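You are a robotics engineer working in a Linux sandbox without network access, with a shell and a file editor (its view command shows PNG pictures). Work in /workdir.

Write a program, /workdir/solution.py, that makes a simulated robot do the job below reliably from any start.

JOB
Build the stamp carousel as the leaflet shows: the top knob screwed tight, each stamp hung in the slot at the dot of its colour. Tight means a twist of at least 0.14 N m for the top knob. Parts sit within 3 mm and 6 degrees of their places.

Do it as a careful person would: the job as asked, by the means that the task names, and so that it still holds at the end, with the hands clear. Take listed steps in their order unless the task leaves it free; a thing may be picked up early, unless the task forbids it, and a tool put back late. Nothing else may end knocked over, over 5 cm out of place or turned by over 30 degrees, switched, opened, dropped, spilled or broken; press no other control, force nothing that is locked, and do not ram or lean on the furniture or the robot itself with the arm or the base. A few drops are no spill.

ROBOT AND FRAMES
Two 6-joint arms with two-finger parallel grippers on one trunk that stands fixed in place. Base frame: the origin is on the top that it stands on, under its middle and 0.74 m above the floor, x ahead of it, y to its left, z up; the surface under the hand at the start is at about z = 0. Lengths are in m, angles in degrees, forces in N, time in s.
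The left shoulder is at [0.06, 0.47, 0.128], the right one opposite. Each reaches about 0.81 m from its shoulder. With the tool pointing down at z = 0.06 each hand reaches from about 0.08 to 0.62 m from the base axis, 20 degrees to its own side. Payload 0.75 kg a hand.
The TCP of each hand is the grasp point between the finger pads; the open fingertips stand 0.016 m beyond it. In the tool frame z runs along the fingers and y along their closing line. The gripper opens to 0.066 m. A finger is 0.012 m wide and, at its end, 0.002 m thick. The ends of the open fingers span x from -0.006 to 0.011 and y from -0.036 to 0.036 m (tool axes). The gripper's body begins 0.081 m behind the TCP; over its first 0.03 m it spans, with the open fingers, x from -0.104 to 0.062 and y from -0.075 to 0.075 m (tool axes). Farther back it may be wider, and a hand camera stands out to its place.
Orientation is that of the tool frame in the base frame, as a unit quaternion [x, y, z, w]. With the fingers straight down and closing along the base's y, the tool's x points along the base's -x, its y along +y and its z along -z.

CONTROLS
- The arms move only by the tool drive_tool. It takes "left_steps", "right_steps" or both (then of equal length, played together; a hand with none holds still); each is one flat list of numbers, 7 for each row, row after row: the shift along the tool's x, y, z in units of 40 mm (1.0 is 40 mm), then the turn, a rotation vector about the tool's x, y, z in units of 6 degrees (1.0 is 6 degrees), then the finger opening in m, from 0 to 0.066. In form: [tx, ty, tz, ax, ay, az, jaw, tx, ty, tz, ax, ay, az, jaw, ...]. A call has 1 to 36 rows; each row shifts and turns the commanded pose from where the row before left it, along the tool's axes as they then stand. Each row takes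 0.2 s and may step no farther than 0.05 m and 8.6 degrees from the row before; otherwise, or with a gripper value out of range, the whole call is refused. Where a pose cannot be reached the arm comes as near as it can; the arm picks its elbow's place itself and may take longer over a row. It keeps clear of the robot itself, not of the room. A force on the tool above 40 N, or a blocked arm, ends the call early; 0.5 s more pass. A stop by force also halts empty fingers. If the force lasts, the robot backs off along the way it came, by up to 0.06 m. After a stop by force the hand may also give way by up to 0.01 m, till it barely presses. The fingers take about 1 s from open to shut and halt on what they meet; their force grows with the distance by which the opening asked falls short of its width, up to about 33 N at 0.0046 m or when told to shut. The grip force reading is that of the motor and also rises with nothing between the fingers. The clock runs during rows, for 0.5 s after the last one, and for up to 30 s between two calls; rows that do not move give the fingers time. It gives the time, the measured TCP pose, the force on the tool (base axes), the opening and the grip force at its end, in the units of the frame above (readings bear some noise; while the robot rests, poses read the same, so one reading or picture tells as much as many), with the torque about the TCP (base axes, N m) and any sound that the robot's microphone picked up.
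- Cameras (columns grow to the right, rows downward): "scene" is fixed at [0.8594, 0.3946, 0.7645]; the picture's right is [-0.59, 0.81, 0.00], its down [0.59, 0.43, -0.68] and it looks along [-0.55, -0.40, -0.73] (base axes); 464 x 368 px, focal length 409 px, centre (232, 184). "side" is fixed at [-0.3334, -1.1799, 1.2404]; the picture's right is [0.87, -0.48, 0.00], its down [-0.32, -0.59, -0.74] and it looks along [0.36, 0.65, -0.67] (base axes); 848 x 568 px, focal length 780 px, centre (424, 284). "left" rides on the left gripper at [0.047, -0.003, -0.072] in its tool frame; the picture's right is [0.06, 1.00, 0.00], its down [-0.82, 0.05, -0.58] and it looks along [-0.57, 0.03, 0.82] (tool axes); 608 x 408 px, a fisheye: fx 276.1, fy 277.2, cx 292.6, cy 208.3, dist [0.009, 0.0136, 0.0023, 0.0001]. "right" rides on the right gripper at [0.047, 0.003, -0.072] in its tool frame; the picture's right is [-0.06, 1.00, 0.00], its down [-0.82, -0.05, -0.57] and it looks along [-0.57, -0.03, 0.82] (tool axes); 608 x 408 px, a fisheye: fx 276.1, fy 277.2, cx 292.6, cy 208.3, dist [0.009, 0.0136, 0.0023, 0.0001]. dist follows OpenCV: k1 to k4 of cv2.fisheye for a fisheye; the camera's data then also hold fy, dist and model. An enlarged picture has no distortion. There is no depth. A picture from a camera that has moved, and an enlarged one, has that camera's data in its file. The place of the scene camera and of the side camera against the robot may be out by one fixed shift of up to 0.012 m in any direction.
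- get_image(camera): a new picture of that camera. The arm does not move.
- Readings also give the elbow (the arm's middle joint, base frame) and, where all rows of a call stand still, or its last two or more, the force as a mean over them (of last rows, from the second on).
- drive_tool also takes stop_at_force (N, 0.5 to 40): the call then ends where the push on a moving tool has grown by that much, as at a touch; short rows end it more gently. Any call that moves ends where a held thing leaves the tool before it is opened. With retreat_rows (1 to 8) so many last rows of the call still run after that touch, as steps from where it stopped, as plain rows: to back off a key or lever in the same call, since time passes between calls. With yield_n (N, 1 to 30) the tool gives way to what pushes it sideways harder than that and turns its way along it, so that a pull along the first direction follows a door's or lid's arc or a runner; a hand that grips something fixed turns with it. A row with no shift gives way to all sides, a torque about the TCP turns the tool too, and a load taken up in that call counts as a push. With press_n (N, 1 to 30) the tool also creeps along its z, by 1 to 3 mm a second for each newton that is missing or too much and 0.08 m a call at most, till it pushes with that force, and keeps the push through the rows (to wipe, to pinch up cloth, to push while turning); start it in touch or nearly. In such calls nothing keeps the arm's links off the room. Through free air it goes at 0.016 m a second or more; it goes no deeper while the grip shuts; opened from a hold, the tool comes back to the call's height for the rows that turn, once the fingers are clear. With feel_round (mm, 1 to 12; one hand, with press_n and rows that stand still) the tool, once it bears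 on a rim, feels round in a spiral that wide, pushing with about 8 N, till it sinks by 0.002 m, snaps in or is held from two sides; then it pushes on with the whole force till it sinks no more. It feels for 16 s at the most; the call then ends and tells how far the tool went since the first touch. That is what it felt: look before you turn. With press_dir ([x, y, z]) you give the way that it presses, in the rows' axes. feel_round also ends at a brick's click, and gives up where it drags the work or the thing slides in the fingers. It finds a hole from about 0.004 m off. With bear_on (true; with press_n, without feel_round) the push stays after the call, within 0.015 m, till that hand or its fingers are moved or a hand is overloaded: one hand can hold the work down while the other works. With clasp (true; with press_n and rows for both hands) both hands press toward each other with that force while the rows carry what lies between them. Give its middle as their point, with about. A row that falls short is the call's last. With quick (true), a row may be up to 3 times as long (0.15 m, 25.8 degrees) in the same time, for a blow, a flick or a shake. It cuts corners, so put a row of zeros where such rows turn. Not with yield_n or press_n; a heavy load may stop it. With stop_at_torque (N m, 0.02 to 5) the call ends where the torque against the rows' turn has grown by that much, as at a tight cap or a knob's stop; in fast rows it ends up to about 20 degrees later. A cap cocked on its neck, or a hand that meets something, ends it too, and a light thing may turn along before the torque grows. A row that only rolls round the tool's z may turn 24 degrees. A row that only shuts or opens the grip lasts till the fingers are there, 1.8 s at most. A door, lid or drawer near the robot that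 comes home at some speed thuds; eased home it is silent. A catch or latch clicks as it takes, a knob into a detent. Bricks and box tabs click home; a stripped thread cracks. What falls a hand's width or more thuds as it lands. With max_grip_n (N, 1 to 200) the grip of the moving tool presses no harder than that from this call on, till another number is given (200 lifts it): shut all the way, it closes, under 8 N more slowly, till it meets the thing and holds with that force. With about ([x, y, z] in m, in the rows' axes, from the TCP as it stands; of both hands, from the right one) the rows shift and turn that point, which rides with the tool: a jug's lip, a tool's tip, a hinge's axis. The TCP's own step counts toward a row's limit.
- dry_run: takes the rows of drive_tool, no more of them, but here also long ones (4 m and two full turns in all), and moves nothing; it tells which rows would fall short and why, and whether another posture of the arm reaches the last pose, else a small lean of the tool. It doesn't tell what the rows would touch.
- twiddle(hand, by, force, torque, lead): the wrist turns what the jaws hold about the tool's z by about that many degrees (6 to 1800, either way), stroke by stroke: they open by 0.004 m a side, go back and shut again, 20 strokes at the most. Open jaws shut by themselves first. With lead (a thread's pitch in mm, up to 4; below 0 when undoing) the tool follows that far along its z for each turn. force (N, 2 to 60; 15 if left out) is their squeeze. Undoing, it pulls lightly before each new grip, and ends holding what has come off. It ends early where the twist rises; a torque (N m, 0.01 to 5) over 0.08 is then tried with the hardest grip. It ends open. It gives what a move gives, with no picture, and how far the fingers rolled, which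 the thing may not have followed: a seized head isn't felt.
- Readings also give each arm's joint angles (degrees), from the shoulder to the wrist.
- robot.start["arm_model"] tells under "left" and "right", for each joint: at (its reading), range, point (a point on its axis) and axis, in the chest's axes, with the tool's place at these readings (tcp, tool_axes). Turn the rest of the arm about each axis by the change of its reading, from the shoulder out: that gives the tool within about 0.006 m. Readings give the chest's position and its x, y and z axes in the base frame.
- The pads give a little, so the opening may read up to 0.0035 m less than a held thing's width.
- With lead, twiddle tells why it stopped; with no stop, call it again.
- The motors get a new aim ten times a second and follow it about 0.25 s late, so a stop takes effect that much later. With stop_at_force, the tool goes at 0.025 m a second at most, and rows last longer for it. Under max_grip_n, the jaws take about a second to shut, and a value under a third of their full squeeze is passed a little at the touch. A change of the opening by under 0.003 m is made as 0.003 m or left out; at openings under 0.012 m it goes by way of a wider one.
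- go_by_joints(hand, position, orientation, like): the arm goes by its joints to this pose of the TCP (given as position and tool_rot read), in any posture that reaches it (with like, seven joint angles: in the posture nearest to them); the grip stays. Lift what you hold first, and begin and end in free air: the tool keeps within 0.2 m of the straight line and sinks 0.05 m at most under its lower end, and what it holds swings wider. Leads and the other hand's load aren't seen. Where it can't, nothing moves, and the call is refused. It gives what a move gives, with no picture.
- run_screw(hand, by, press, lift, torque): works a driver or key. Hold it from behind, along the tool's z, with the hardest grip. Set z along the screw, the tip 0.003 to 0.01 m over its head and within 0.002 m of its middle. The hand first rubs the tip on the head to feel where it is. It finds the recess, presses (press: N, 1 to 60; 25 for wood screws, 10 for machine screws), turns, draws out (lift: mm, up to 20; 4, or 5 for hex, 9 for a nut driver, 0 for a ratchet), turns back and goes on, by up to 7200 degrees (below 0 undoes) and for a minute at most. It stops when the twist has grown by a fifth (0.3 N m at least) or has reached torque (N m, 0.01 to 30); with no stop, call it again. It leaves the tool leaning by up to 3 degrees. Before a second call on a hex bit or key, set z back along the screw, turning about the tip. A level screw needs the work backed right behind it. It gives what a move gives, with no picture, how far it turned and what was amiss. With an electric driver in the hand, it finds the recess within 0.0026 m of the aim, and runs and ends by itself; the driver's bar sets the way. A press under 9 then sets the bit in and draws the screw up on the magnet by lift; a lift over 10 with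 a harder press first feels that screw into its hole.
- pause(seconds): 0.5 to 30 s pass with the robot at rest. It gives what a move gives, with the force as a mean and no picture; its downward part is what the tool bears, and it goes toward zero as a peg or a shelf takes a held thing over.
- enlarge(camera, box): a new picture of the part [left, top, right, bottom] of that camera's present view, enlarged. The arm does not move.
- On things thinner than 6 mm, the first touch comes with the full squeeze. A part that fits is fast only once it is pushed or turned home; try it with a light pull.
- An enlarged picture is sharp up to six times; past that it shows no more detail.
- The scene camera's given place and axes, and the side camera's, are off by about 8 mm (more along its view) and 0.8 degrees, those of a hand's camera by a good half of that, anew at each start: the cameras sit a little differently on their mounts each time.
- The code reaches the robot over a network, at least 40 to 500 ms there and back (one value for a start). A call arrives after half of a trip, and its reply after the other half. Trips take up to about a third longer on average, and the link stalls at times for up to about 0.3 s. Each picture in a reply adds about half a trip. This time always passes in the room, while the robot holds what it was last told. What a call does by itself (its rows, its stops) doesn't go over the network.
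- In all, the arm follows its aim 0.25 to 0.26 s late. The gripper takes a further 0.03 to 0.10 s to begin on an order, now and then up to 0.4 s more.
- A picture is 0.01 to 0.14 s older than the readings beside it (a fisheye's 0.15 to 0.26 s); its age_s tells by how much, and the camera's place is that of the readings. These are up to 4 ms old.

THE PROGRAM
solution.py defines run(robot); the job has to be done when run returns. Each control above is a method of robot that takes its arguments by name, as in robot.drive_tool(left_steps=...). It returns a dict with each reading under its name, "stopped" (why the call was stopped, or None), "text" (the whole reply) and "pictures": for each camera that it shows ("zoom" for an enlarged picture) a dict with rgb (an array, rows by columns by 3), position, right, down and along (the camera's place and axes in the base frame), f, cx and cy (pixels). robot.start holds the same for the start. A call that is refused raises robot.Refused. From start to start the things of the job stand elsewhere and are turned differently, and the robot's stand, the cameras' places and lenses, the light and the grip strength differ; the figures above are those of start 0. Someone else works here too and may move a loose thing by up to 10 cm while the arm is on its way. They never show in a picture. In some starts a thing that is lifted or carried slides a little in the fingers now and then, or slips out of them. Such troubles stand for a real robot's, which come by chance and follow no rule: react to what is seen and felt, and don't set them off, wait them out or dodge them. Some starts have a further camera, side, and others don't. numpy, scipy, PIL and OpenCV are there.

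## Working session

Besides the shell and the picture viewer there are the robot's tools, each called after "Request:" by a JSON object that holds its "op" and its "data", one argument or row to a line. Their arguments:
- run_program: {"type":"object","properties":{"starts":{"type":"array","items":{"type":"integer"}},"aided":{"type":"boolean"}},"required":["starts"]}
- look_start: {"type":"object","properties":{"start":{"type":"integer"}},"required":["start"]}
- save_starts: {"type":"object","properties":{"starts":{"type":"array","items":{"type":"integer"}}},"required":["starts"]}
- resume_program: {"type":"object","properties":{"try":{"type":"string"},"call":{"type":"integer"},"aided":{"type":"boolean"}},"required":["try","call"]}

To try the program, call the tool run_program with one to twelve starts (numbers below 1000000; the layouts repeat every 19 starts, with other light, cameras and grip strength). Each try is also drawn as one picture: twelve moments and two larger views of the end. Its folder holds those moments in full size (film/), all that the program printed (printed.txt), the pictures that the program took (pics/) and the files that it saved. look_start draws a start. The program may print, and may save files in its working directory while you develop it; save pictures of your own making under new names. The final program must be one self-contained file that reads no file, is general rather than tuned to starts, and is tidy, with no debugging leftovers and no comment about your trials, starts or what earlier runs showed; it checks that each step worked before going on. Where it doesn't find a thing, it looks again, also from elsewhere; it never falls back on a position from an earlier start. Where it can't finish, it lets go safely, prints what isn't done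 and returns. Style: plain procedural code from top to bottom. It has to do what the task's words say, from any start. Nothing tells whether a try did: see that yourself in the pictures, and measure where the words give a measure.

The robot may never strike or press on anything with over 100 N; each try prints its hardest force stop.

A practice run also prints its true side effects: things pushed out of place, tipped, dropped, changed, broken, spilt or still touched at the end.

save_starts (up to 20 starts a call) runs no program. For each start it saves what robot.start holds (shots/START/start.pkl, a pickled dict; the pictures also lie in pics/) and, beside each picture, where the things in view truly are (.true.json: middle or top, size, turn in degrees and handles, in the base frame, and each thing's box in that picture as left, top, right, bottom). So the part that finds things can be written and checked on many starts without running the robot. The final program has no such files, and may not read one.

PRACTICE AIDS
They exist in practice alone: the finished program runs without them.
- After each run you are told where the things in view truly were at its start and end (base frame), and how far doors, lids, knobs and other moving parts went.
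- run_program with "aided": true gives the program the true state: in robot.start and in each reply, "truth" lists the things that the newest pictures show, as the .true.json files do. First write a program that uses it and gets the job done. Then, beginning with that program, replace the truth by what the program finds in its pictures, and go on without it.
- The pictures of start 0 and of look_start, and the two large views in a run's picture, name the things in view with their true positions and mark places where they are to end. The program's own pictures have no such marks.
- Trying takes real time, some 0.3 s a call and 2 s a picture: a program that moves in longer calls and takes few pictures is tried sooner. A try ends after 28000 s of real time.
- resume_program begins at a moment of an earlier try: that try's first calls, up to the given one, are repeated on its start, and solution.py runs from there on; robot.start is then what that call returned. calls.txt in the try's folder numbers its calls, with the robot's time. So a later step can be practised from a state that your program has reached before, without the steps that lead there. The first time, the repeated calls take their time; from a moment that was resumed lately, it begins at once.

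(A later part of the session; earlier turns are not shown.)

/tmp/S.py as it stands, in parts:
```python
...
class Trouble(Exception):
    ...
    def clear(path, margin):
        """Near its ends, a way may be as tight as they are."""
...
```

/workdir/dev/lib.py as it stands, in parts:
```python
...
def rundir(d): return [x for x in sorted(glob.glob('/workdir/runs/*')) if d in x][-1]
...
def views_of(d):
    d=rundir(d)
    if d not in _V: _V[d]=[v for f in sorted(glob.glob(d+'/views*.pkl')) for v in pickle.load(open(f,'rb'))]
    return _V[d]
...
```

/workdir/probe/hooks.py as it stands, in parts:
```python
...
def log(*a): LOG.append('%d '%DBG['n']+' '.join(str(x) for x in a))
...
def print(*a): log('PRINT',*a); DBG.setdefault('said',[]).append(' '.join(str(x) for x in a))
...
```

View /tmp/a.png

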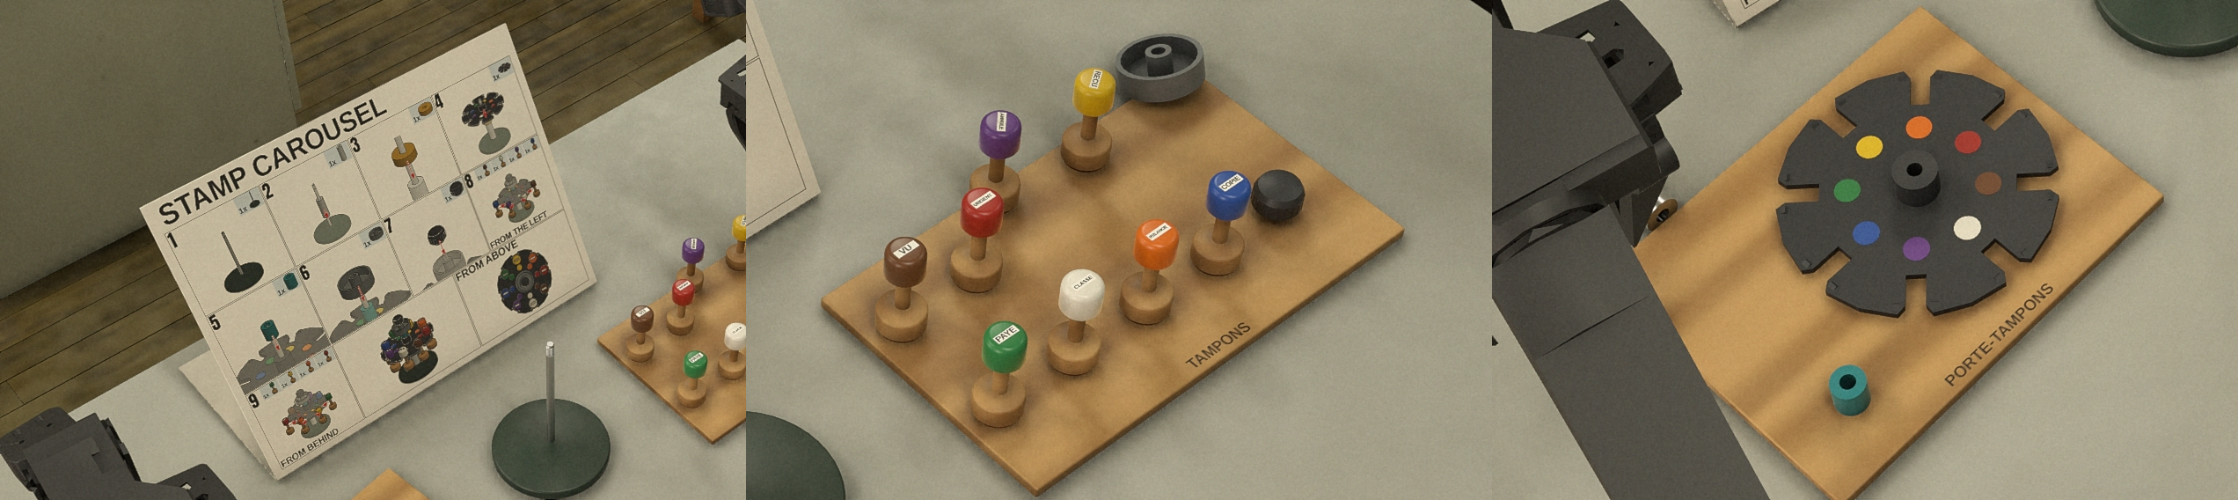

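```bash
cd /workdir
cat src/c_shapes.py src/f_calib.py
```

```text
# ---------------------------------------------------------------- the things and their shapes

STACK = ('column', 'bearing', 'plate', 'collar', 'dish', 'knob')
STAMPS = ('brown', 'white', 'purple', 'blue', 'green', 'yellow', 'orange', 'red')
BOARDS = {'parts board': (0.1, 0.125), 'stamp board': (0.09, 0.15)}
BOARD_TOP, ROD_TIP, THREAD_END, PLATE_THICKNESS, DOT_CIRCLE = 0.008, 0.1667, 0.1525, 0.006, 0.04
LEAFLET_DEPTH, LEAFLET_LEAN, LEAFLET_WIDTH, LEAFLET_HEIGHT = 0.193, 0.142, 0.42, 0.265

# Half sections (radius, height) in mm, counter-clockwise. A thing's z runs up its axis from its underside.
SECTIONS = {name: np.array(points) * MM for name, points in {
    'foot': [(0, 2.5), (60, 2.5), (60, 10.5), (58.5, 12), (14, 18), (3.9, 18), (3.9, 165.7), (3, 166.7), (0, 166.7)],
    'tip': [(0, 153), (3.9, 153), (3.9, 165.7), (3, 166.7), (0, 166.7)],
    'column': [(4.5, 0), (11, 0), (11, 60), (4.5, 60)],
    'bearing': [(4.5, 0), (16, 0), (16, 10), (4.5, 10)],
    'plate': [(4.5, 6), (13, 6), (13, 24), (4.5, 24)],
    'collar': [(4.5, 0), (10, 0), (10, 20), (4.5, 20)],
    'dish': [(4.5, 0), (27, 0), (27, 16), (24, 16), (24, 3), (8, 3), (8, 20), (4.5, 20)],
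    'knob': [(0, 14), (4.3, 14), (4.3, 0), (9, 0), (9, 6.2), (15.1, 6.2), (15.1, 16.1), (13, 20.2),
             (7, 21.5), (0, 22)],
    'stamp': [(0, 0), (13.5, 0), (13.5, 3), (15, 3), (15, 14), (14.4, 15.4), (13, 16), (4.5, 16), (4.5, 44), (10, 44),
              (12, 46), (12, 60.4), (11.5, 62.2), (10.2, 63.5), (8.4, 64), (0, 64)]}.items()}
SECTIONS['head'] = np.vstack([(0, 0.044), SECTIONS['stamp'][9:]])
PLATE_TOOTH = np.array([(56, 0), (56, 5.7), (75, 5.7), (79.4, 9.7), (73.9, 30.6)]) * MM
FINGER_CORNERS = np.array([(8.67, 1.66, 16), (8.8, 0, 16), (-1.13, -0.18, 16), (-12.57, 3.02, -15),
                           (14.57, 15.96, -15)]) * MM

# Colours as multiples of the table's, with how far their brightness varies, and a circle (mm) inside the paint.
PAINTS = {'brown': ((0.63, 0.43, 0.33), 0.2), 'white': ((1.25, 1.22, 1.23), 0.17), 'purple': ((0.62, 0.42, 0.79), 0.2),
          'blue': ((0.37, 0.51, 0.93), 0.2), 'green': ((0.36, 0.68, 0.45), 0.2), 'yellow': ((1.22, 1.02, 0.31), 0.17),
          'orange': ((1.17, 0.63, 0.28), 0.17), 'red': ((0.89, 0.33, 0.28), 0.2), 'foot': ((0.42, 0.47, 0.45), 0.25),
          'column': ((0.9, 0.88, 0.88), 0.6), 'bearing': ((0.92, 0.7, 0.24), 0.4), 'plate': ((0.42, 0.43, 0.46), 0.25),
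          'collar': ((0.42, 0.73, 0.8), 0.3), 'dish': ((0.38, 0.39, 0.42), 0.3), 'knob': ((0.36, 0.37, 0.39), 0.3)}
PATCHES = {'stamp': (9.5, 53), 'foot': (40, 14), 'column': (7.7, 50), 'bearing': (11, 7), 'plate': (25, 6),
           'collar': (7.3, 13), 'dish': (17, 5), 'knob': (11, 13)}


def kind(name):
    return 'stamp' if name in STAMPS else name


def title(name):
    return name + ' stamp' * (name in STAMPS)


def ring(radius, height, count, middle=(0.0, 0.0)):
    """Points and tangents of a level circle."""
    angle = np.arange(count) * 2 * np.pi / count
    out = np.column_stack([np.cos(angle), np.sin(angle), 0 * angle])
    return out * radius + [*middle, height], np.cross(EZ, out)


def line(start, end, spacing):
    """Points and tangents of a straight edge."""
    start, end = np.asarray(start, float), np.asarray(end, float)
    count = int(np.linalg.norm(end - start) / spacing) + 1
    points = start + np.outer((np.arange(count) + 0.5) / count, end - start)
    return points, np.tile(unit(end - start), (count, 1))


def joined(edges):
    return tuple(np.concatenate(part) for part in zip(*edges))


def within(section, points):
    radius, height = np.hypot(points[..., 0], points[..., 1]), points[..., 2]
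    inside = np.zeros(radius.shape, bool)
    for (r0, z0), (r1, z1) in zip(section, np.roll(section, -1, 0)):
        if z0 != z1:
            inside ^= ((z0 > height) != (z1 > height)) & (radius < r0 + (height - z0) * (r1 - r0) / (z1 - z0))
    return inside


def unhidden(section, edges, eye):
    points, tangents = edges
    steps = np.geomspace(0.0015, np.hypot(2 * section[:, 0].max(), section[:, 1].max()), 20)
    seen = ~within(section, points[:, None] + unit(eye - points)[:, None] * steps[:, None]).any(1)
    return points[seen], tangents[seen]


def turned_edges(section, eye, spacing):
    """Silhouette and sharp rims of a turned solid."""
    sides = np.roll(section, -1, 0) - section
    normals = unit(sides[:, ::-1] * [1, -1])
    away, heading = np.hypot(eye[0], eye[1]) + 1e-9, np.arctan2(eye[1], eye[0])
    edges = []
    for i, (radius, height) in enumerate(section):
        if radius > 0:
            points, tangents = ring(radius, height, max(16, int(2 * np.pi * radius / spacing)))
            sight = np.column_stack([points[:, :2] @ eye[:2] / radius - radius, eye[2] - points[:, 2]])
            before, after = sight @ normals[i - 1] > 0, sight @ normals[i] > 0
            convex, sharp = sides[i] @ normals[i - 1] < 0, normals[i - 1] @ normals[i] < 0.68
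            keep = (before != after) & convex | before & after & sharp
            edges.append((points[keep], tangents[keep]))
        if normals[i, 0] > 1e-6:
            cosine = (radius - normals[i, 1] * (eye[2] - height) / normals[i, 0]) / away
            for angle in heading + np.arccos(cosine) * np.array([1, -1]) if abs(cosine) < 1 else ():
                ends = [(r * np.cos(angle), r * np.sin(angle), z) for r, z in (section[i], section[i] + sides[i])]
                edges.append(line(*ends, spacing))
    return joined(edges)


def middle(name, frame):
    return apply(frame, EZ * SECTIONS[kind(name)][:, 1].max() / 2)


def flipped(name, frame):
    return frame @ pose(EZ * SECTIONS[kind(name)][:, 1].max()) @ turn(EX * np.pi)


def is_lying(frame):
    return bool(abs(frame[2, 2]) < 0.5)


def patch(name):
    return ring(*np.array(PATCHES[kind(name)]) * MM, 16)[0]


def dot_middles():
    return ring(DOT_CIRCLE, PLATE_THICKNESS, 8)[0]


def plate_edges(eye, spacing):
    """The slotted rim and the dots; a slot and its dot lie along the plate's x."""
    half = np.column_stack([PLATE_TOOTH, np.zeros(len(PLATE_TOOTH))])
    tooth = np.vstack([half[:0:-1] * [1, -1, 1], half[1:-1]])
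    corners = np.vstack([apply(turn(EZ * k * 45 * DEG), tooth) for k in range(8)])
    edges = [ring(0.0075, PLATE_THICKNESS, max(12, int(0.047 / spacing)), dot[:2]) for dot in dot_middles()]
    for start, end in zip(corners, np.roll(corners, -1, 0)):
        far_side = np.cross(end - start, EZ) @ (eye - start) * np.sign(eye[2]) < 0
        lift = EZ * PLATE_THICKNESS * (far_side == (eye[2] > 0))
        edges.append(line(start + lift, end + lift, spacing))
    return joined(edges)


def outline(name, eye, spacing):
    """Points and tangents, in the thing's frame, of the edges that show from the eye."""
    if name in BOARDS:
        corners = np.array([(1, 1, 1), (-1, 1, 1), (-1, -1, 1), (1, -1, 1)]) * [*BOARDS[name], BOARD_TOP - MM]
        return joined([line(a, b, 2 * spacing) for a, b in zip(corners, np.roll(corners, 1, 0))])
    if name == 'leaflet':
        return leaflet_edges(3 * spacing)
    section = SECTIONS[kind(name)]
    edges = [turned_edges(section, eye, spacing)]
    if name == 'plate':
        edges.append(plate_edges(eye, 1.5 * spacing))
    if name == 'knob':
        edges.append(ring(*section[6], max(16, int(0.094 / spacing))))
    return unhidden(section, joined(edges), eye)


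def on_leaflet(across, up):
    """The point of the printed face at these fractions of its width and height; it faces along -x."""
    return np.array([up * LEAFLET_LEAN - LEAFLET_DEPTH / 2, (0.5 - across) * LEAFLET_WIDTH, up * LEAFLET_HEIGHT])


def leaflet_edges(spacing):
    """The sheet's border and the rules between its panels."""
    rules = [((0, up), (1, up)) for up in (0, 0.335, 0.633, 1)] + [((across, 0), (across, 1)) for across in (0, 0.26, 1)]
    rules += [((across, 0.335), (across, 0.92)) for across in (0.5, 0.74)]
    return joined([line(on_leaflet(*start), on_leaflet(*end), spacing) for start, end in rules])


def finger_edges(width):
    """Edges of both fingers that stand against the background, in the tool's frame."""
    outer, inner, back, back_up, outer_up = FINGER_CORNERS + EY * width / 2
    points, tangents = joined([line(0.8 * inner + 0.2 * back, 0.2 * inner + 0.8 * back, 0.5 * MM),
                               line(0.95 * back + 0.05 * back_up, back_up, 1.3 * MM),
                               line(0.95 * outer + 0.05 * outer_up, outer_up, 1.3 * MM)])
    return joined([(points, tangents), (points * [1, -1, 1], tangents * [1, -1, 1])])


# ---------------------------------------------------------------- calibrating the arms

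ARM_SPREAD = np.r_[np.array([0.5, 0.5, 0.5, 2, 2, 2]) * DEG, np.array([5, 3, 2]) * MM, np.array([0.5, 0.5, 0.2]) * DEG,
                   np.full(3, 0.1) * MM, np.full(3, 0.2) * DEG]
FINGERTIPS = pose((0.004, 0, 0.008))


def sighting(view, name, frame):
    """A thing's pose as one camera sees it, with a matrix that scales an error of it by how surely it is seen."""
    match = match_edges(view, name, frame, 1.5 * MM)
    trust = 0.1 * match['weight'] / (match['blur'] ** 2 + match['gap'] ** 2)
    spread = np.linalg.inv(match['slope'].T @ (match['slope'] * trust[:, None]) + np.eye(6))
    spread += np.diag(np.r_[np.full(3, 0.2 * MM), np.full(3, 0.1 * DEG)] ** 2)
    return dict(view=view, name=name, seen=inverse(view['camera']) @ frame,
                scale=np.linalg.inv(np.linalg.cholesky(spread)))


def adjust(sightings, landmarks):
    """Fits the errors of both arms to the sightings. A sighting that disagrees with the rest counts little.

    landmarks holds a pose and its spread for each name. Returns the sightings that agree."""
    hands, names = list(ARMS), list(landmarks)
    views = {id(s['view']): s['view'] for s in sightings}
    spread = np.concatenate([ARM_SPREAD] * len(hands) + [landmarks[name][1] for name in names])

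    def unpack(x):
        arms, things = np.split(x * spread, [len(ARM_SPREAD) * len(hands)])
        arms = dict(zip(hands, arms.reshape(len(hands), -1)))
        mounts = {hand: nudge(FINGERTIPS, arms[hand][12:]) @ inverse(FINGERTIPS) @ ARMS[hand]['mount'] for hand in hands}
        return arms, mounts, {name: nudge(landmarks[name][0], step) for name, step in zip(names, things.reshape(-1, 6))}

    def misses(x):
        arms, mounts, frames = unpack(x)
        cameras = {key: true_tool(view['hand'], view['q'], arms[view['hand']]) @ mounts[view['hand']]
                   for key, view in views.items()}
        return np.array([s['scale'] @ difference(frames[s['name']], cameras[id(s['view'])] @ s['seen'])
                         for s in sightings])

    x = np.zeros(len(spread))
    for k, hand in enumerate(hands):
        x[k * len(ARM_SPREAD):][:12] = ARMS[hand]['errors'] / ARM_SPREAD[:12]
    for tolerance in (100, 30, 10, 5, 3, 3):
        miss = misses(x)
        slope = np.stack([(misses(x + 1e-4 * e) - miss).ravel() / 1e-4 for e in np.eye(len(x))], 1)
        step = np.zeros(len(x))
        for _ in range(10):
            left = ((miss + (slope @ step).reshape(-1, 6)) ** 2).sum(1)
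            trust = np.repeat(1 / (1 + left / tolerance ** 2), 6)
            step = -np.linalg.solve(slope.T @ (slope * trust[:, None]) + np.eye(len(x)),
                                    slope.T @ (trust * miss.ravel()) + x)
        x += step
    agreeing = [s for s, miss in zip(sightings, misses(x)) if np.linalg.norm(miss) < 8]
    arms, mounts, _ = unpack(x)
    for hand in hands:
        ARMS[hand].update(errors=arms[hand][:12], mount=mounts[hand])
    return agreeing


def level(frame, height):
    """The upright pose at this height that is nearest to the frame."""
    return pose((*frame[:2, 3], height)) @ turn(EZ * np.arctan2(frame[1, 0], frame[0, 0]))


def calibrate_roughly(views):
    """Calibrates on the large things, which each picture shows well enough by itself."""
    found = {name: [] for name in ('foot', 'plate', *BOARDS)}
    for view in views:
        plan = plan_of([view], TABLE_AREA)
        for name in found:
            for guess in candidates(plan, name, 2):
                frame = fit(name, guess, [view], 20, (4, 4, 10), (12, 8, 6, 4, 3, 2, 2))
                support, share = edge_support(view, name, frame)
                if support > 0.72 and share > 0.5:
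                    found[name].append((view, frame))
                    break
    sightings, landmarks = [], {}
    for name, seen in found.items():
        if seen:
            places = np.array([frame[:2, 3] for _, frame in seen])
            near = np.linalg.norm(places[:, None] - places, axis=2) < 0.06
            chief = near.sum(1).argmax()
            home = level(seen[chief][1], BOARD_TOP if name == 'plate' else 0)
            height = 3 if name == 'plate' else 0.3
            landmarks[name] = home, np.r_[np.array([50, 50, height]) * MM, np.array([0.1, 0.1, 20]) * DEG]
            for (view, frame), keep in zip(seen, near[chief]):
                if keep:
                    slots = np.round(difference(frame, home)[5] / (45 * DEG)) if name == 'plate' else 0
                    sightings.append(sighting(view, name, frame @ turn(EZ * slots * 45 * DEG)))
    agreeing = adjust(sightings, landmarks) if sightings else []
    for view in views:
        place_camera(view)
    return agreeing, landmarks


def calibrate_finely(views, large):
    """Adds every small thing in WORLD to the sightings of the large ones and calibrates again."""
    sightings, landmarks = large
    for name in STAMPS + ('bearing', 'collar', 'dish', 'knob'):
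        if name in WORLD:
            frame = WORLD[name]
            _, shift, tilt = variants(name, frame)[-1]
            landmarks[name] = frame, np.r_[np.array(shift) * MM, np.array(tilt) * DEG]
            for view in views:
                if np.linalg.norm(view['camera'][:3, 3] - frame[:3, 3]) < 0.55:
                    seen = fit(name, frame, [view], 5, 2, (3, 2, 1.2))
                    support, share = edge_support(view, name, seen)
                    if support > 0.55 and share > 0.9:
                        sightings.append(sighting(view, name, seen))
    adjust(sightings, landmarks)
    for view in views:
        place_camera(view)
```

```bash
cd /workdir && cat src/e_find.py; awk 'length>120{print FILENAME": "FNR": "length}' src/*.py | tr '\n' ' '
```

```text
# ---------------------------------------------------------------- finding things

CELL, LAYER = 0.002, 0.006
TABLE_AREA = np.array([(0.04, -0.62), (0.72, 0.62)])
SEARCH_ORDER = ('leaflet', *BOARDS, 'foot', 'plate', 'dish', 'knob', 'collar', 'blue', 'green', 'purple', 'red', 'yellow',
                'orange', 'white', 'bearing', 'brown', 'column')


def plan_of(views, area):
    """A map of the area that is filled in, layer by layer, from the views."""
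    x, y = (np.arange(low, high, CELL) for low, high in np.transpose(area))
    return dict(views=views, cells=np.dstack(np.meshgrid(x, y)), layers={}, paints={})


def layer_of(plan, index):
    """Edge directions and tints at one height. Only what is at this height agrees between the views."""
    if index not in plan['layers']:
        rows, columns = plan['cells'].shape[:2]
        sparse = cv2.resize(plan['cells'], (columns // 4, rows // 4), interpolation=cv2.INTER_LINEAR)
        points = np.dstack([sparse, np.full(sparse.shape[:2], index * LAYER)])
        total, weights = np.zeros((rows, columns, 8), np.float32), 0.02
        for view in plan['views']:
            sight = view['camera'][:3, 3] - points
            steepness = (unit(sight)[..., 2] ** 2 * 0.3 / np.linalg.norm(sight, axis=2)) ** 2
            spots = cv2.resize(np.dstack([project(view, points), steepness]).astype(np.float32), (columns, rows))
            weight = (sample(view['clear'], spots[..., :2]) * spots[..., 2])[..., None]
            total[..., :2] += weight * grain(sample(view['lab'], spots[..., :2]), 0.7, 1.2)
            total[..., 2:] += weight * tints(view, spots[..., :2])
            weights = weights + weight
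        plan['layers'][index] = cv2.GaussianBlur(total / weights, (0, 0), 0.8).astype(np.float16)
    return plan['layers'][index]


def stances(name):
    """The ways in which a thing can rest, as poses over the origin."""
    def spun(frame, step, end, start=0):
        return [turn(EZ * angle * DEG) @ frame for angle in np.arange(start, end, step)]

    if name == 'leaflet':
        return spun(pose(), 2, 31, -30)
    if name in BOARDS:
        return spun(pose(), 3, 46, -45)
    if name == 'foot':
        return [pose()]
    rest = pose(EZ * BOARD_TOP / 2)
    if name == 'plate':
        return spun(pose(EZ * SEATS[name]) if name in FITTED else rest, 5, 45)
    radius, height = SECTIONS[kind(name)].max(0)
    result = [rest]
    if name in ('knob', 'dish'):
        result.append(rest @ pose(EZ * height) @ turn(EX * np.pi))
    if name not in ('bearing', 'dish'):
        slope = 4 * DEG if name in STAMPS else 0
        lying = pose(EZ * (radius + 2 * MM)) @ turn(EY * (np.pi / 2 + slope)) @ pose(-EZ * height / 2)
        result += spun(lying, 12, 180 if name in ('column', 'collar') else 360)
    return result


def gathered(image, points, values):
    """For each cell, the sum over the points around it of the image times the point's value."""
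    cells = np.round(points[:, :2] / CELL).astype(int)
    half = np.abs(cells).max()
    kernel = np.zeros((2 * half + 1, 2 * half + 1), np.float32)
    np.add.at(kernel, (cells[:, 1] + half, cells[:, 0] + half), values)
    return cv2.filter2D(image.astype(np.float32), -1, kernel, borderType=cv2.BORDER_CONSTANT)


def likeness(plan, name, stance):
    """For each cell, how well the map matches the thing resting there."""
    points, tangents = outline(name, apply(inverse(stance), np.array([0.01, 0.0, 1.0])), CELL / 2)
    points, tangents = apply(stance, points), tangents @ stance[:3, :3].T
    flat = np.abs(tangents[:, 2]) < 0.5
    points, values = points[flat], doubled(unit(np.cross(tangents[flat], EZ))) / flat.sum()
    layers = np.round(points[:, 2] / LAYER).astype(int)
    score = sum(gathered(layer_of(plan, index)[..., c], points[layers == index], values[layers == index, c])
                for index in np.unique(layers) for c in (0, 1))
    if name in PAINTS:
        points = apply(stance, patch(name))
        index = round(points[:, 2].mean() / LAYER)
        if (name, index) not in plan['paints']:
            plan['paints'] = {(name, index): paint_match(name, layer_of(plan, index)[..., 2:])}
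        score *= 0.2 + 0.8 * gathered(plan['paints'][name, index], points, 1 / len(points))
    return score


def free_cells(plan, name):
    """The cells in which a thing may be: a loose one is within reach, and not where another thing is."""
    points = np.dstack([plan['cells'], np.full(plan['cells'].shape[:2], 0.014)]).reshape(-1, 3)
    free = np.ones(len(points), bool)
    if name in STACK + STAMPS and name not in FITTED:
        free = np.min([np.linalg.norm((points - shoulder(hand))[:, :2], axis=1) for hand in SIDE], axis=0) < 0.64
        free &= robot_distances(points) > -0.01
        free[free] = distances(points[free], [other for other in WORLD if other != name and other not in BOARDS]) > 2 * MM
    return free.reshape(plan['cells'].shape[:2])


def candidates(plan, name, count):
    """The most likely poses of a thing: so many standing, and as many lying if it can lie."""
    result, free = [], free_cells(plan, name)
    for lying in (False, True):
        ways = [stance for stance in stances(name) if is_lying(stance) == lying]
        if ways:
            scores = np.array([likeness(plan, name, stance) for stance in ways])
            best = scores.max(0) * free
            for _ in range(count):
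                row, column = np.unravel_index(best.argmax(), best.shape)
                result.append(pose((*plan['cells'][row, column], 0)) @ ways[scores[:, row, column].argmax()])
                cv2.circle(best, (int(column), int(row)), 10, -1, -1)
    return result


def best_views(views, name, frame):
    """The few views that show most of the thing, and from nearest."""
    merits = [shown_edges(view, name, frame)[3] / np.linalg.norm(view['camera'][:3, 3] - frame[:3, 3]) ** 3
              for view in views]
    return [views[i] for i in np.argsort(merits)[::-1][:5] if merits[i] > 0.25 * max(merits)]


def off_board(point):
    """How far a point lies outside the nearest board's border, seen from above; negative on a board."""
    gaps = [outside(*(np.abs(apply(inverse(WORLD[name]), point)[:2]) - BOARDS[name])) for name in BOARDS if name in WORLD]
    return min(gaps, default=1.0)


def resting(name, frame, support):
    """The nearest pose in which a thing rests on a level support."""
    radius, height = SECTIONS[kind(name)].max(0)
    centre, axis = middle(name, frame), frame[:3, 2]
    if not is_lying(frame):
        rise, level_axis = height / 2, EZ * np.sign(axis[2])
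    elif name in STAMPS:
        rise, level_axis = 0.0135, unit(unit(axis * [1, 1, 0]) - 0.07 * EZ)
    else:
        rise, level_axis = radius, unit(axis * [1, 1, 0])
    return pose((*centre[:2], support + rise)) @ turn(np.cross(axis, level_axis)) @ pose(rotation=frame[:3, :3]) \
        @ pose(-EZ * height / 2)


def settled(name, frame):
    """The pose made level if it leans too little to be propped on a board's edge, and kept out of what bears it."""
    radius, height = SECTIONS[kind(name)].max(0)
    centre = middle(name, frame)
    if not is_lying(frame) and centre[2] < 0.06 and np.linalg.norm(frame[:2, 2]) < 0.6 * BOARD_TOP / (2 * radius):
        frame = resting(name, frame, centre[2] - height / 2)
    downhill = unit(frame[2, 2] * frame[:3, 2] - EZ)
    lowest = [apply(frame, EZ * z) + r * downhill for r, z in SECTIONS[kind(name)]]
    return pose(EZ * max(0, *(BOARD_TOP * (off_board(point) < -4 * MM) - point[2] for point in lowest))) @ frame


def variants(name, frame):
    """Poses to start a fit from, each with the spreads of its place and its tilt: level ones, then propped ones."""
    radius, height = SECTIONS[kind(name)].max(0)
    centre = pose(middle(name, frame))
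    if centre[2, 3] > 0.06:
        return [(frame, (4, 4, 4), (4, 4, 4))]
    gap = off_board(centre[:3, 3])
    frames = [frame] + [flipped(name, frame)] * (name in ('dish', 'knob') and not is_lying(frame))
    result = [(resting(name, resting(name, f, 0), BOARD_TOP * (gap < 5 * MM)), (20, 20, 1.5), (0.7, 0.7, 10)) for f in frames]
    if -6 * MM < gap < 4 * MM + max(radius, is_lying(frame) * height / 2):
        if name in ('bearing', 'dish', 'knob') and not is_lying(frame):
            frames += [centre @ turn(lean) @ inverse(centre) @ resting(name, f, BOARD_TOP / 2)
                       for f in frames for lean in ring(20 * DEG, 0, 5)[0]]
        result += [(f, (20, 20, 4), (10, 10, 10)) for f in frames]
    return result


def bore_darkness(frame, views, length=0.0):
    """How much darker the mouth of a bore looks than the face around it, at whichever end each view sees."""
    total, weights = 0.0, 0.02
    for view in views:
        eye = apply(inverse(frame), view['camera'][:3, 3])
        end = length * (eye[2] > length / 2)
        points = np.vstack([ring(radius, end, 8)[0] for radius in (1.5 * MM, 6.7 * MM)])
        shades = tints(view, project(view, apply(frame, points)))[:, :3]
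        weight = unit(eye - EZ * end)[2] ** 2
        total, weights = total + weight * (np.median(shades[8:]) - np.median(shades[:8])), weights + weight
    return total / weights


def streaks(frame, views):
    """How much more the picture is streaked along the column within its outline than beside it."""
    total = 0.0
    for view in views:
        across = unit(np.cross(frame[:3, 2], view['camera'][:3, 3] - frame[:3, 3]))
        points = apply(frame, line(EZ * 0.006, EZ * 0.054, 0.004)[0])[:, None] + np.outer(np.arange(-18, 19, 2) * MM, across)
        pixels = project(view, points)
        normals = unit(project(view, points + 1e-4 * frame[:3, 2]) - pixels)[..., ::-1] * [1, -1]
        strength = (sample(view['grain'], pixels) * doubled(normals)).sum(-1).mean(0)
        total += strength[4:-4].mean() - np.r_[strength[:3], strength[-3:]].mean()
    return total / max(len(views), 1)


def refine_column(guess, views):
    """The mirroring column has a faint outline and false edges, so its streaks and its dark bore count too."""
    def merit(frame):
        darkness = np.clip(bore_darkness(frame, views, 0.06), 0, 0.8)
        return quality('column', frame, views) + (0.5 * streaks(frame, views) + 0.1 * darkness - 0.1 if is_lying(frame)
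                                                  else 0.5 * darkness - 0.15)

    centre, side = pose(middle('column', guess)), np.cross(EZ, guess[:3, 2])
    frames = [fit('column', start, views, shift, tilt, reaches) for start, shift, tilt in variants('column', guess)
              for reaches in (WIDE, NARROW)]
    if is_lying(guess) and max(quality('column', frame, views) for frame in frames) > 0.18:
        for aside, angle in product(np.arange(-12, 13, 3) * MM, np.array([-7, 0, 7]) * DEG):
            start, shift, tilt = variants('column', pose(side * aside) @ centre @ turn(EZ * angle) @ inverse(centre) @ guess)[0]
            frames.append(fit('column', start, views, shift, tilt, (3, *NARROW)))
    frame = max(frames, key=lambda frame: merit(frame) - 0.1 * (0.05 < abs(frame[2, 2]) < 0.995))
    return merit(frame), settled('column', frame)


def refine(name, guess, views):
    """The quality and the pose of the best fit of a resting thing that is near the guess."""
    if name == 'column':
        return refine_column(guess, views)
    if name not in STACK + STAMPS:
        frames = [fit(name, guess, views, (20, 20, 0.5), (0.2, 0.2, 5), reaches) for reaches in (WIDE, NARROW)]
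        return max(((quality(name, frame, views), frame) for frame in frames), key=lambda pair: pair[0])
    fits = [(fit(name, start, views, shift, tilt, reaches), 0.9 if tilt[0] > 1 and is_lying(guess) else 1)
            for start, shift, tilt in variants(name, guess) for reaches in (WIDE, NARROW)]
    frames = [frame for frame, _ in sorted(fits, key=lambda pair: -pair[1] * evidence(name, pair[0], views))]
    if name == 'knob' and any(frame[2, 2] < -0.5 for frame in frames):
        boss_up = bore_darkness(next(frame for frame in frames if frame[2, 2] < -0.5), views) > 0.25
        frames.sort(key=lambda frame: (frame[2, 2] < 0) != boss_up)
    return quality(name, frames[0], views), settled(name, frames[0])


def find(plan, name):
    """The quality and the pose of the best fit of a thing in the mapped area."""
    fits = [refine(name, guess, best_views(plan['views'], name, guess))
            for guess in candidates(plan, name, 2 if name in PAINTS and name != 'column' else 5)]
    return max(fits, key=lambda pair: pair[0])


def find_all(views, names):
    """Enters these things in WORLD, the most striking first, and returns those that were not found."""
    plan = plan_of(views, TABLE_AREA)
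    for name in names:
        WORLD.pop(name, None)
    for name in sorted(names, key=SEARCH_ORDER.index):
        merit, frame = find(plan, name)
        if merit > 0.3:
            WORLD[name] = frame
    return [name for name in names if name not in WORLD]


src/c_shapes.py: 158: 121 src/d_vision.py: 30: 141 src/d_vision.py: 55: 124 src/d_vision.py: 67: 123 src/d_vision.py: 216: 121 src/e_find.py: 5: 122 src/e_find.py: 93: 122 src/e_find.py: 121: 122 src/e_find.py: 158: 126 src/e_find.py: 185: 125 src/e_find.py: 205: 128 src/f_calib.py: 29: 121 src/g_room.py: 34: 123 src/g_room.py: 113: 125 src/h_survey.py: 4: 124 src/i_carousel.py: 57: 125 src/j_plan.py: 49: 124 src/j_plan.py: 130: 127 src/j_plan.py: 136: 123 src/k_handle.py: 37: 122 
```

```bash
cd /workdir && cat > t77.py <<'E'
"""knob twist and its yaw against the foot after tightening and at the end; stamp tilts at the end"""
from dev.lib import *
import dev.lib as LB
for d in sys.argv[1:]:
    L=open(rundir(d)+'/log.txt').read().split('\n'); tz=[l.split('tz ')[1][:5] for l in L if 'roll 5 ' in l]; Y=[]; tl=None
    for r in views_of(d):
        if 'knob' in r['fitted'] and r['truth']:
            T={t['name']:t for t in r['truth']}
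            if 'top knob' in T and 'carousel foot' in T: Y.append(((T['top knob']['yaw']-T['carousel foot']['yaw'])%360,T['carousel foot']['yaw']))
            s=[t['tilt'] for t in r['truth'] if t['name'] in('round stamp','slotted plate')]
            if len(s)>7: tl=s
    if Y: print(d[9:],*tz,'|',Y[0],Y[-1],tl)
    LB._V.clear()
E
python t77.py $(cd runs; ls -d 036* 037*)
```

```text
76 0.27  0.26  0.28  0.36  | (155.0, -96.0) (155.0, -96.0) [0, 0, 0, 0, 0, 0, 0, 0, 0]
78 0.26  0.26  0.30  | (175.0, -107.0) (175.0, -107.0) [0, 0, 0, 0, 0, 0, 0, 0, 0]
79 0.24  0.26  0.28  0.50  | (147.0, -95.0) (147.0, -95.0) [0, 0, 0, 0, 0, 0, 0, 0, 0]
82 0.13  0.24  0.25  0.24  0.33  | (239.0, -92.0) (239.0, -92.0) [0, 0, 0, 0, 0, 0, 0, 0, 0]
83 0.28  0.31  | (145.0, -93.0) (144.0, -93.0) [0, 0, 0, 0, 0, 0, 0, 0, 0]
84 0.25  0.25  0.32  | (236.0, -99.0) (236.0, -99.0) [0, 0, 0, 0, 0, 0, 0, 0, 0]
87 0.10  0.16  0.25  0.29  | (107.0, -95.0) (107.0, -95.0) [0, 0, 0, 0, 0, 0, 0, 0, 0]
89 0.23  0.19  0.16  0.23  0.26  0.30  | (56.0, -98.0) (56.0, -98.0) [0, 0, 0, 0, 0, 0, 0, 0, 0]
92 0.20  0.23  0.26  0.29  | (258.0, -94.0) (258.0, -94.0) [0, 0, 0, 0, 0, 0, 0, 0, 0]
191 0.25  0.25  0.14  0.25  0.26  0.27  0.29  | (338.0, -90.0) (338.0, -90.0) [0, 0, 0, 0, 0, 0, 0, 0, 0]
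195 0.16  0.22  0.29  | (157.0, -92.0) (157.0, -92.0) [0, 0, 0, 0, 0, 0, 0, 0, 0]
199 0.27  0.28  0.30  | (182.0, -93.0) (183.0, -93.0) [0, 0, 0, 0, 0, 0, 0, 0, 0]
200 0.22  0.23  0.09  0.25  0.26  0.32  | (57.0, -90.0) (57.0, -90.0) [0, 0, 0, 0, 0, 0, 0, 0, 0]
202 0.21  0.25  0.28  0.47  | (62.0, -91.0) (62.0, -91.0) [0, 0, 0, 0, 0, 0, 0, 0, 0]
205 0.16  0.16  0.24  0.31  | (283.0, -94.0) (283.0, -94.0) [0, 0, 0, 0, 0, 0, 0, 0, 0]
207 0.23  0.30  | (258.0, -91.0) (258.0, -91.0) [0, 0, 0, 0, 0, 0, 0, 0, 0]
```

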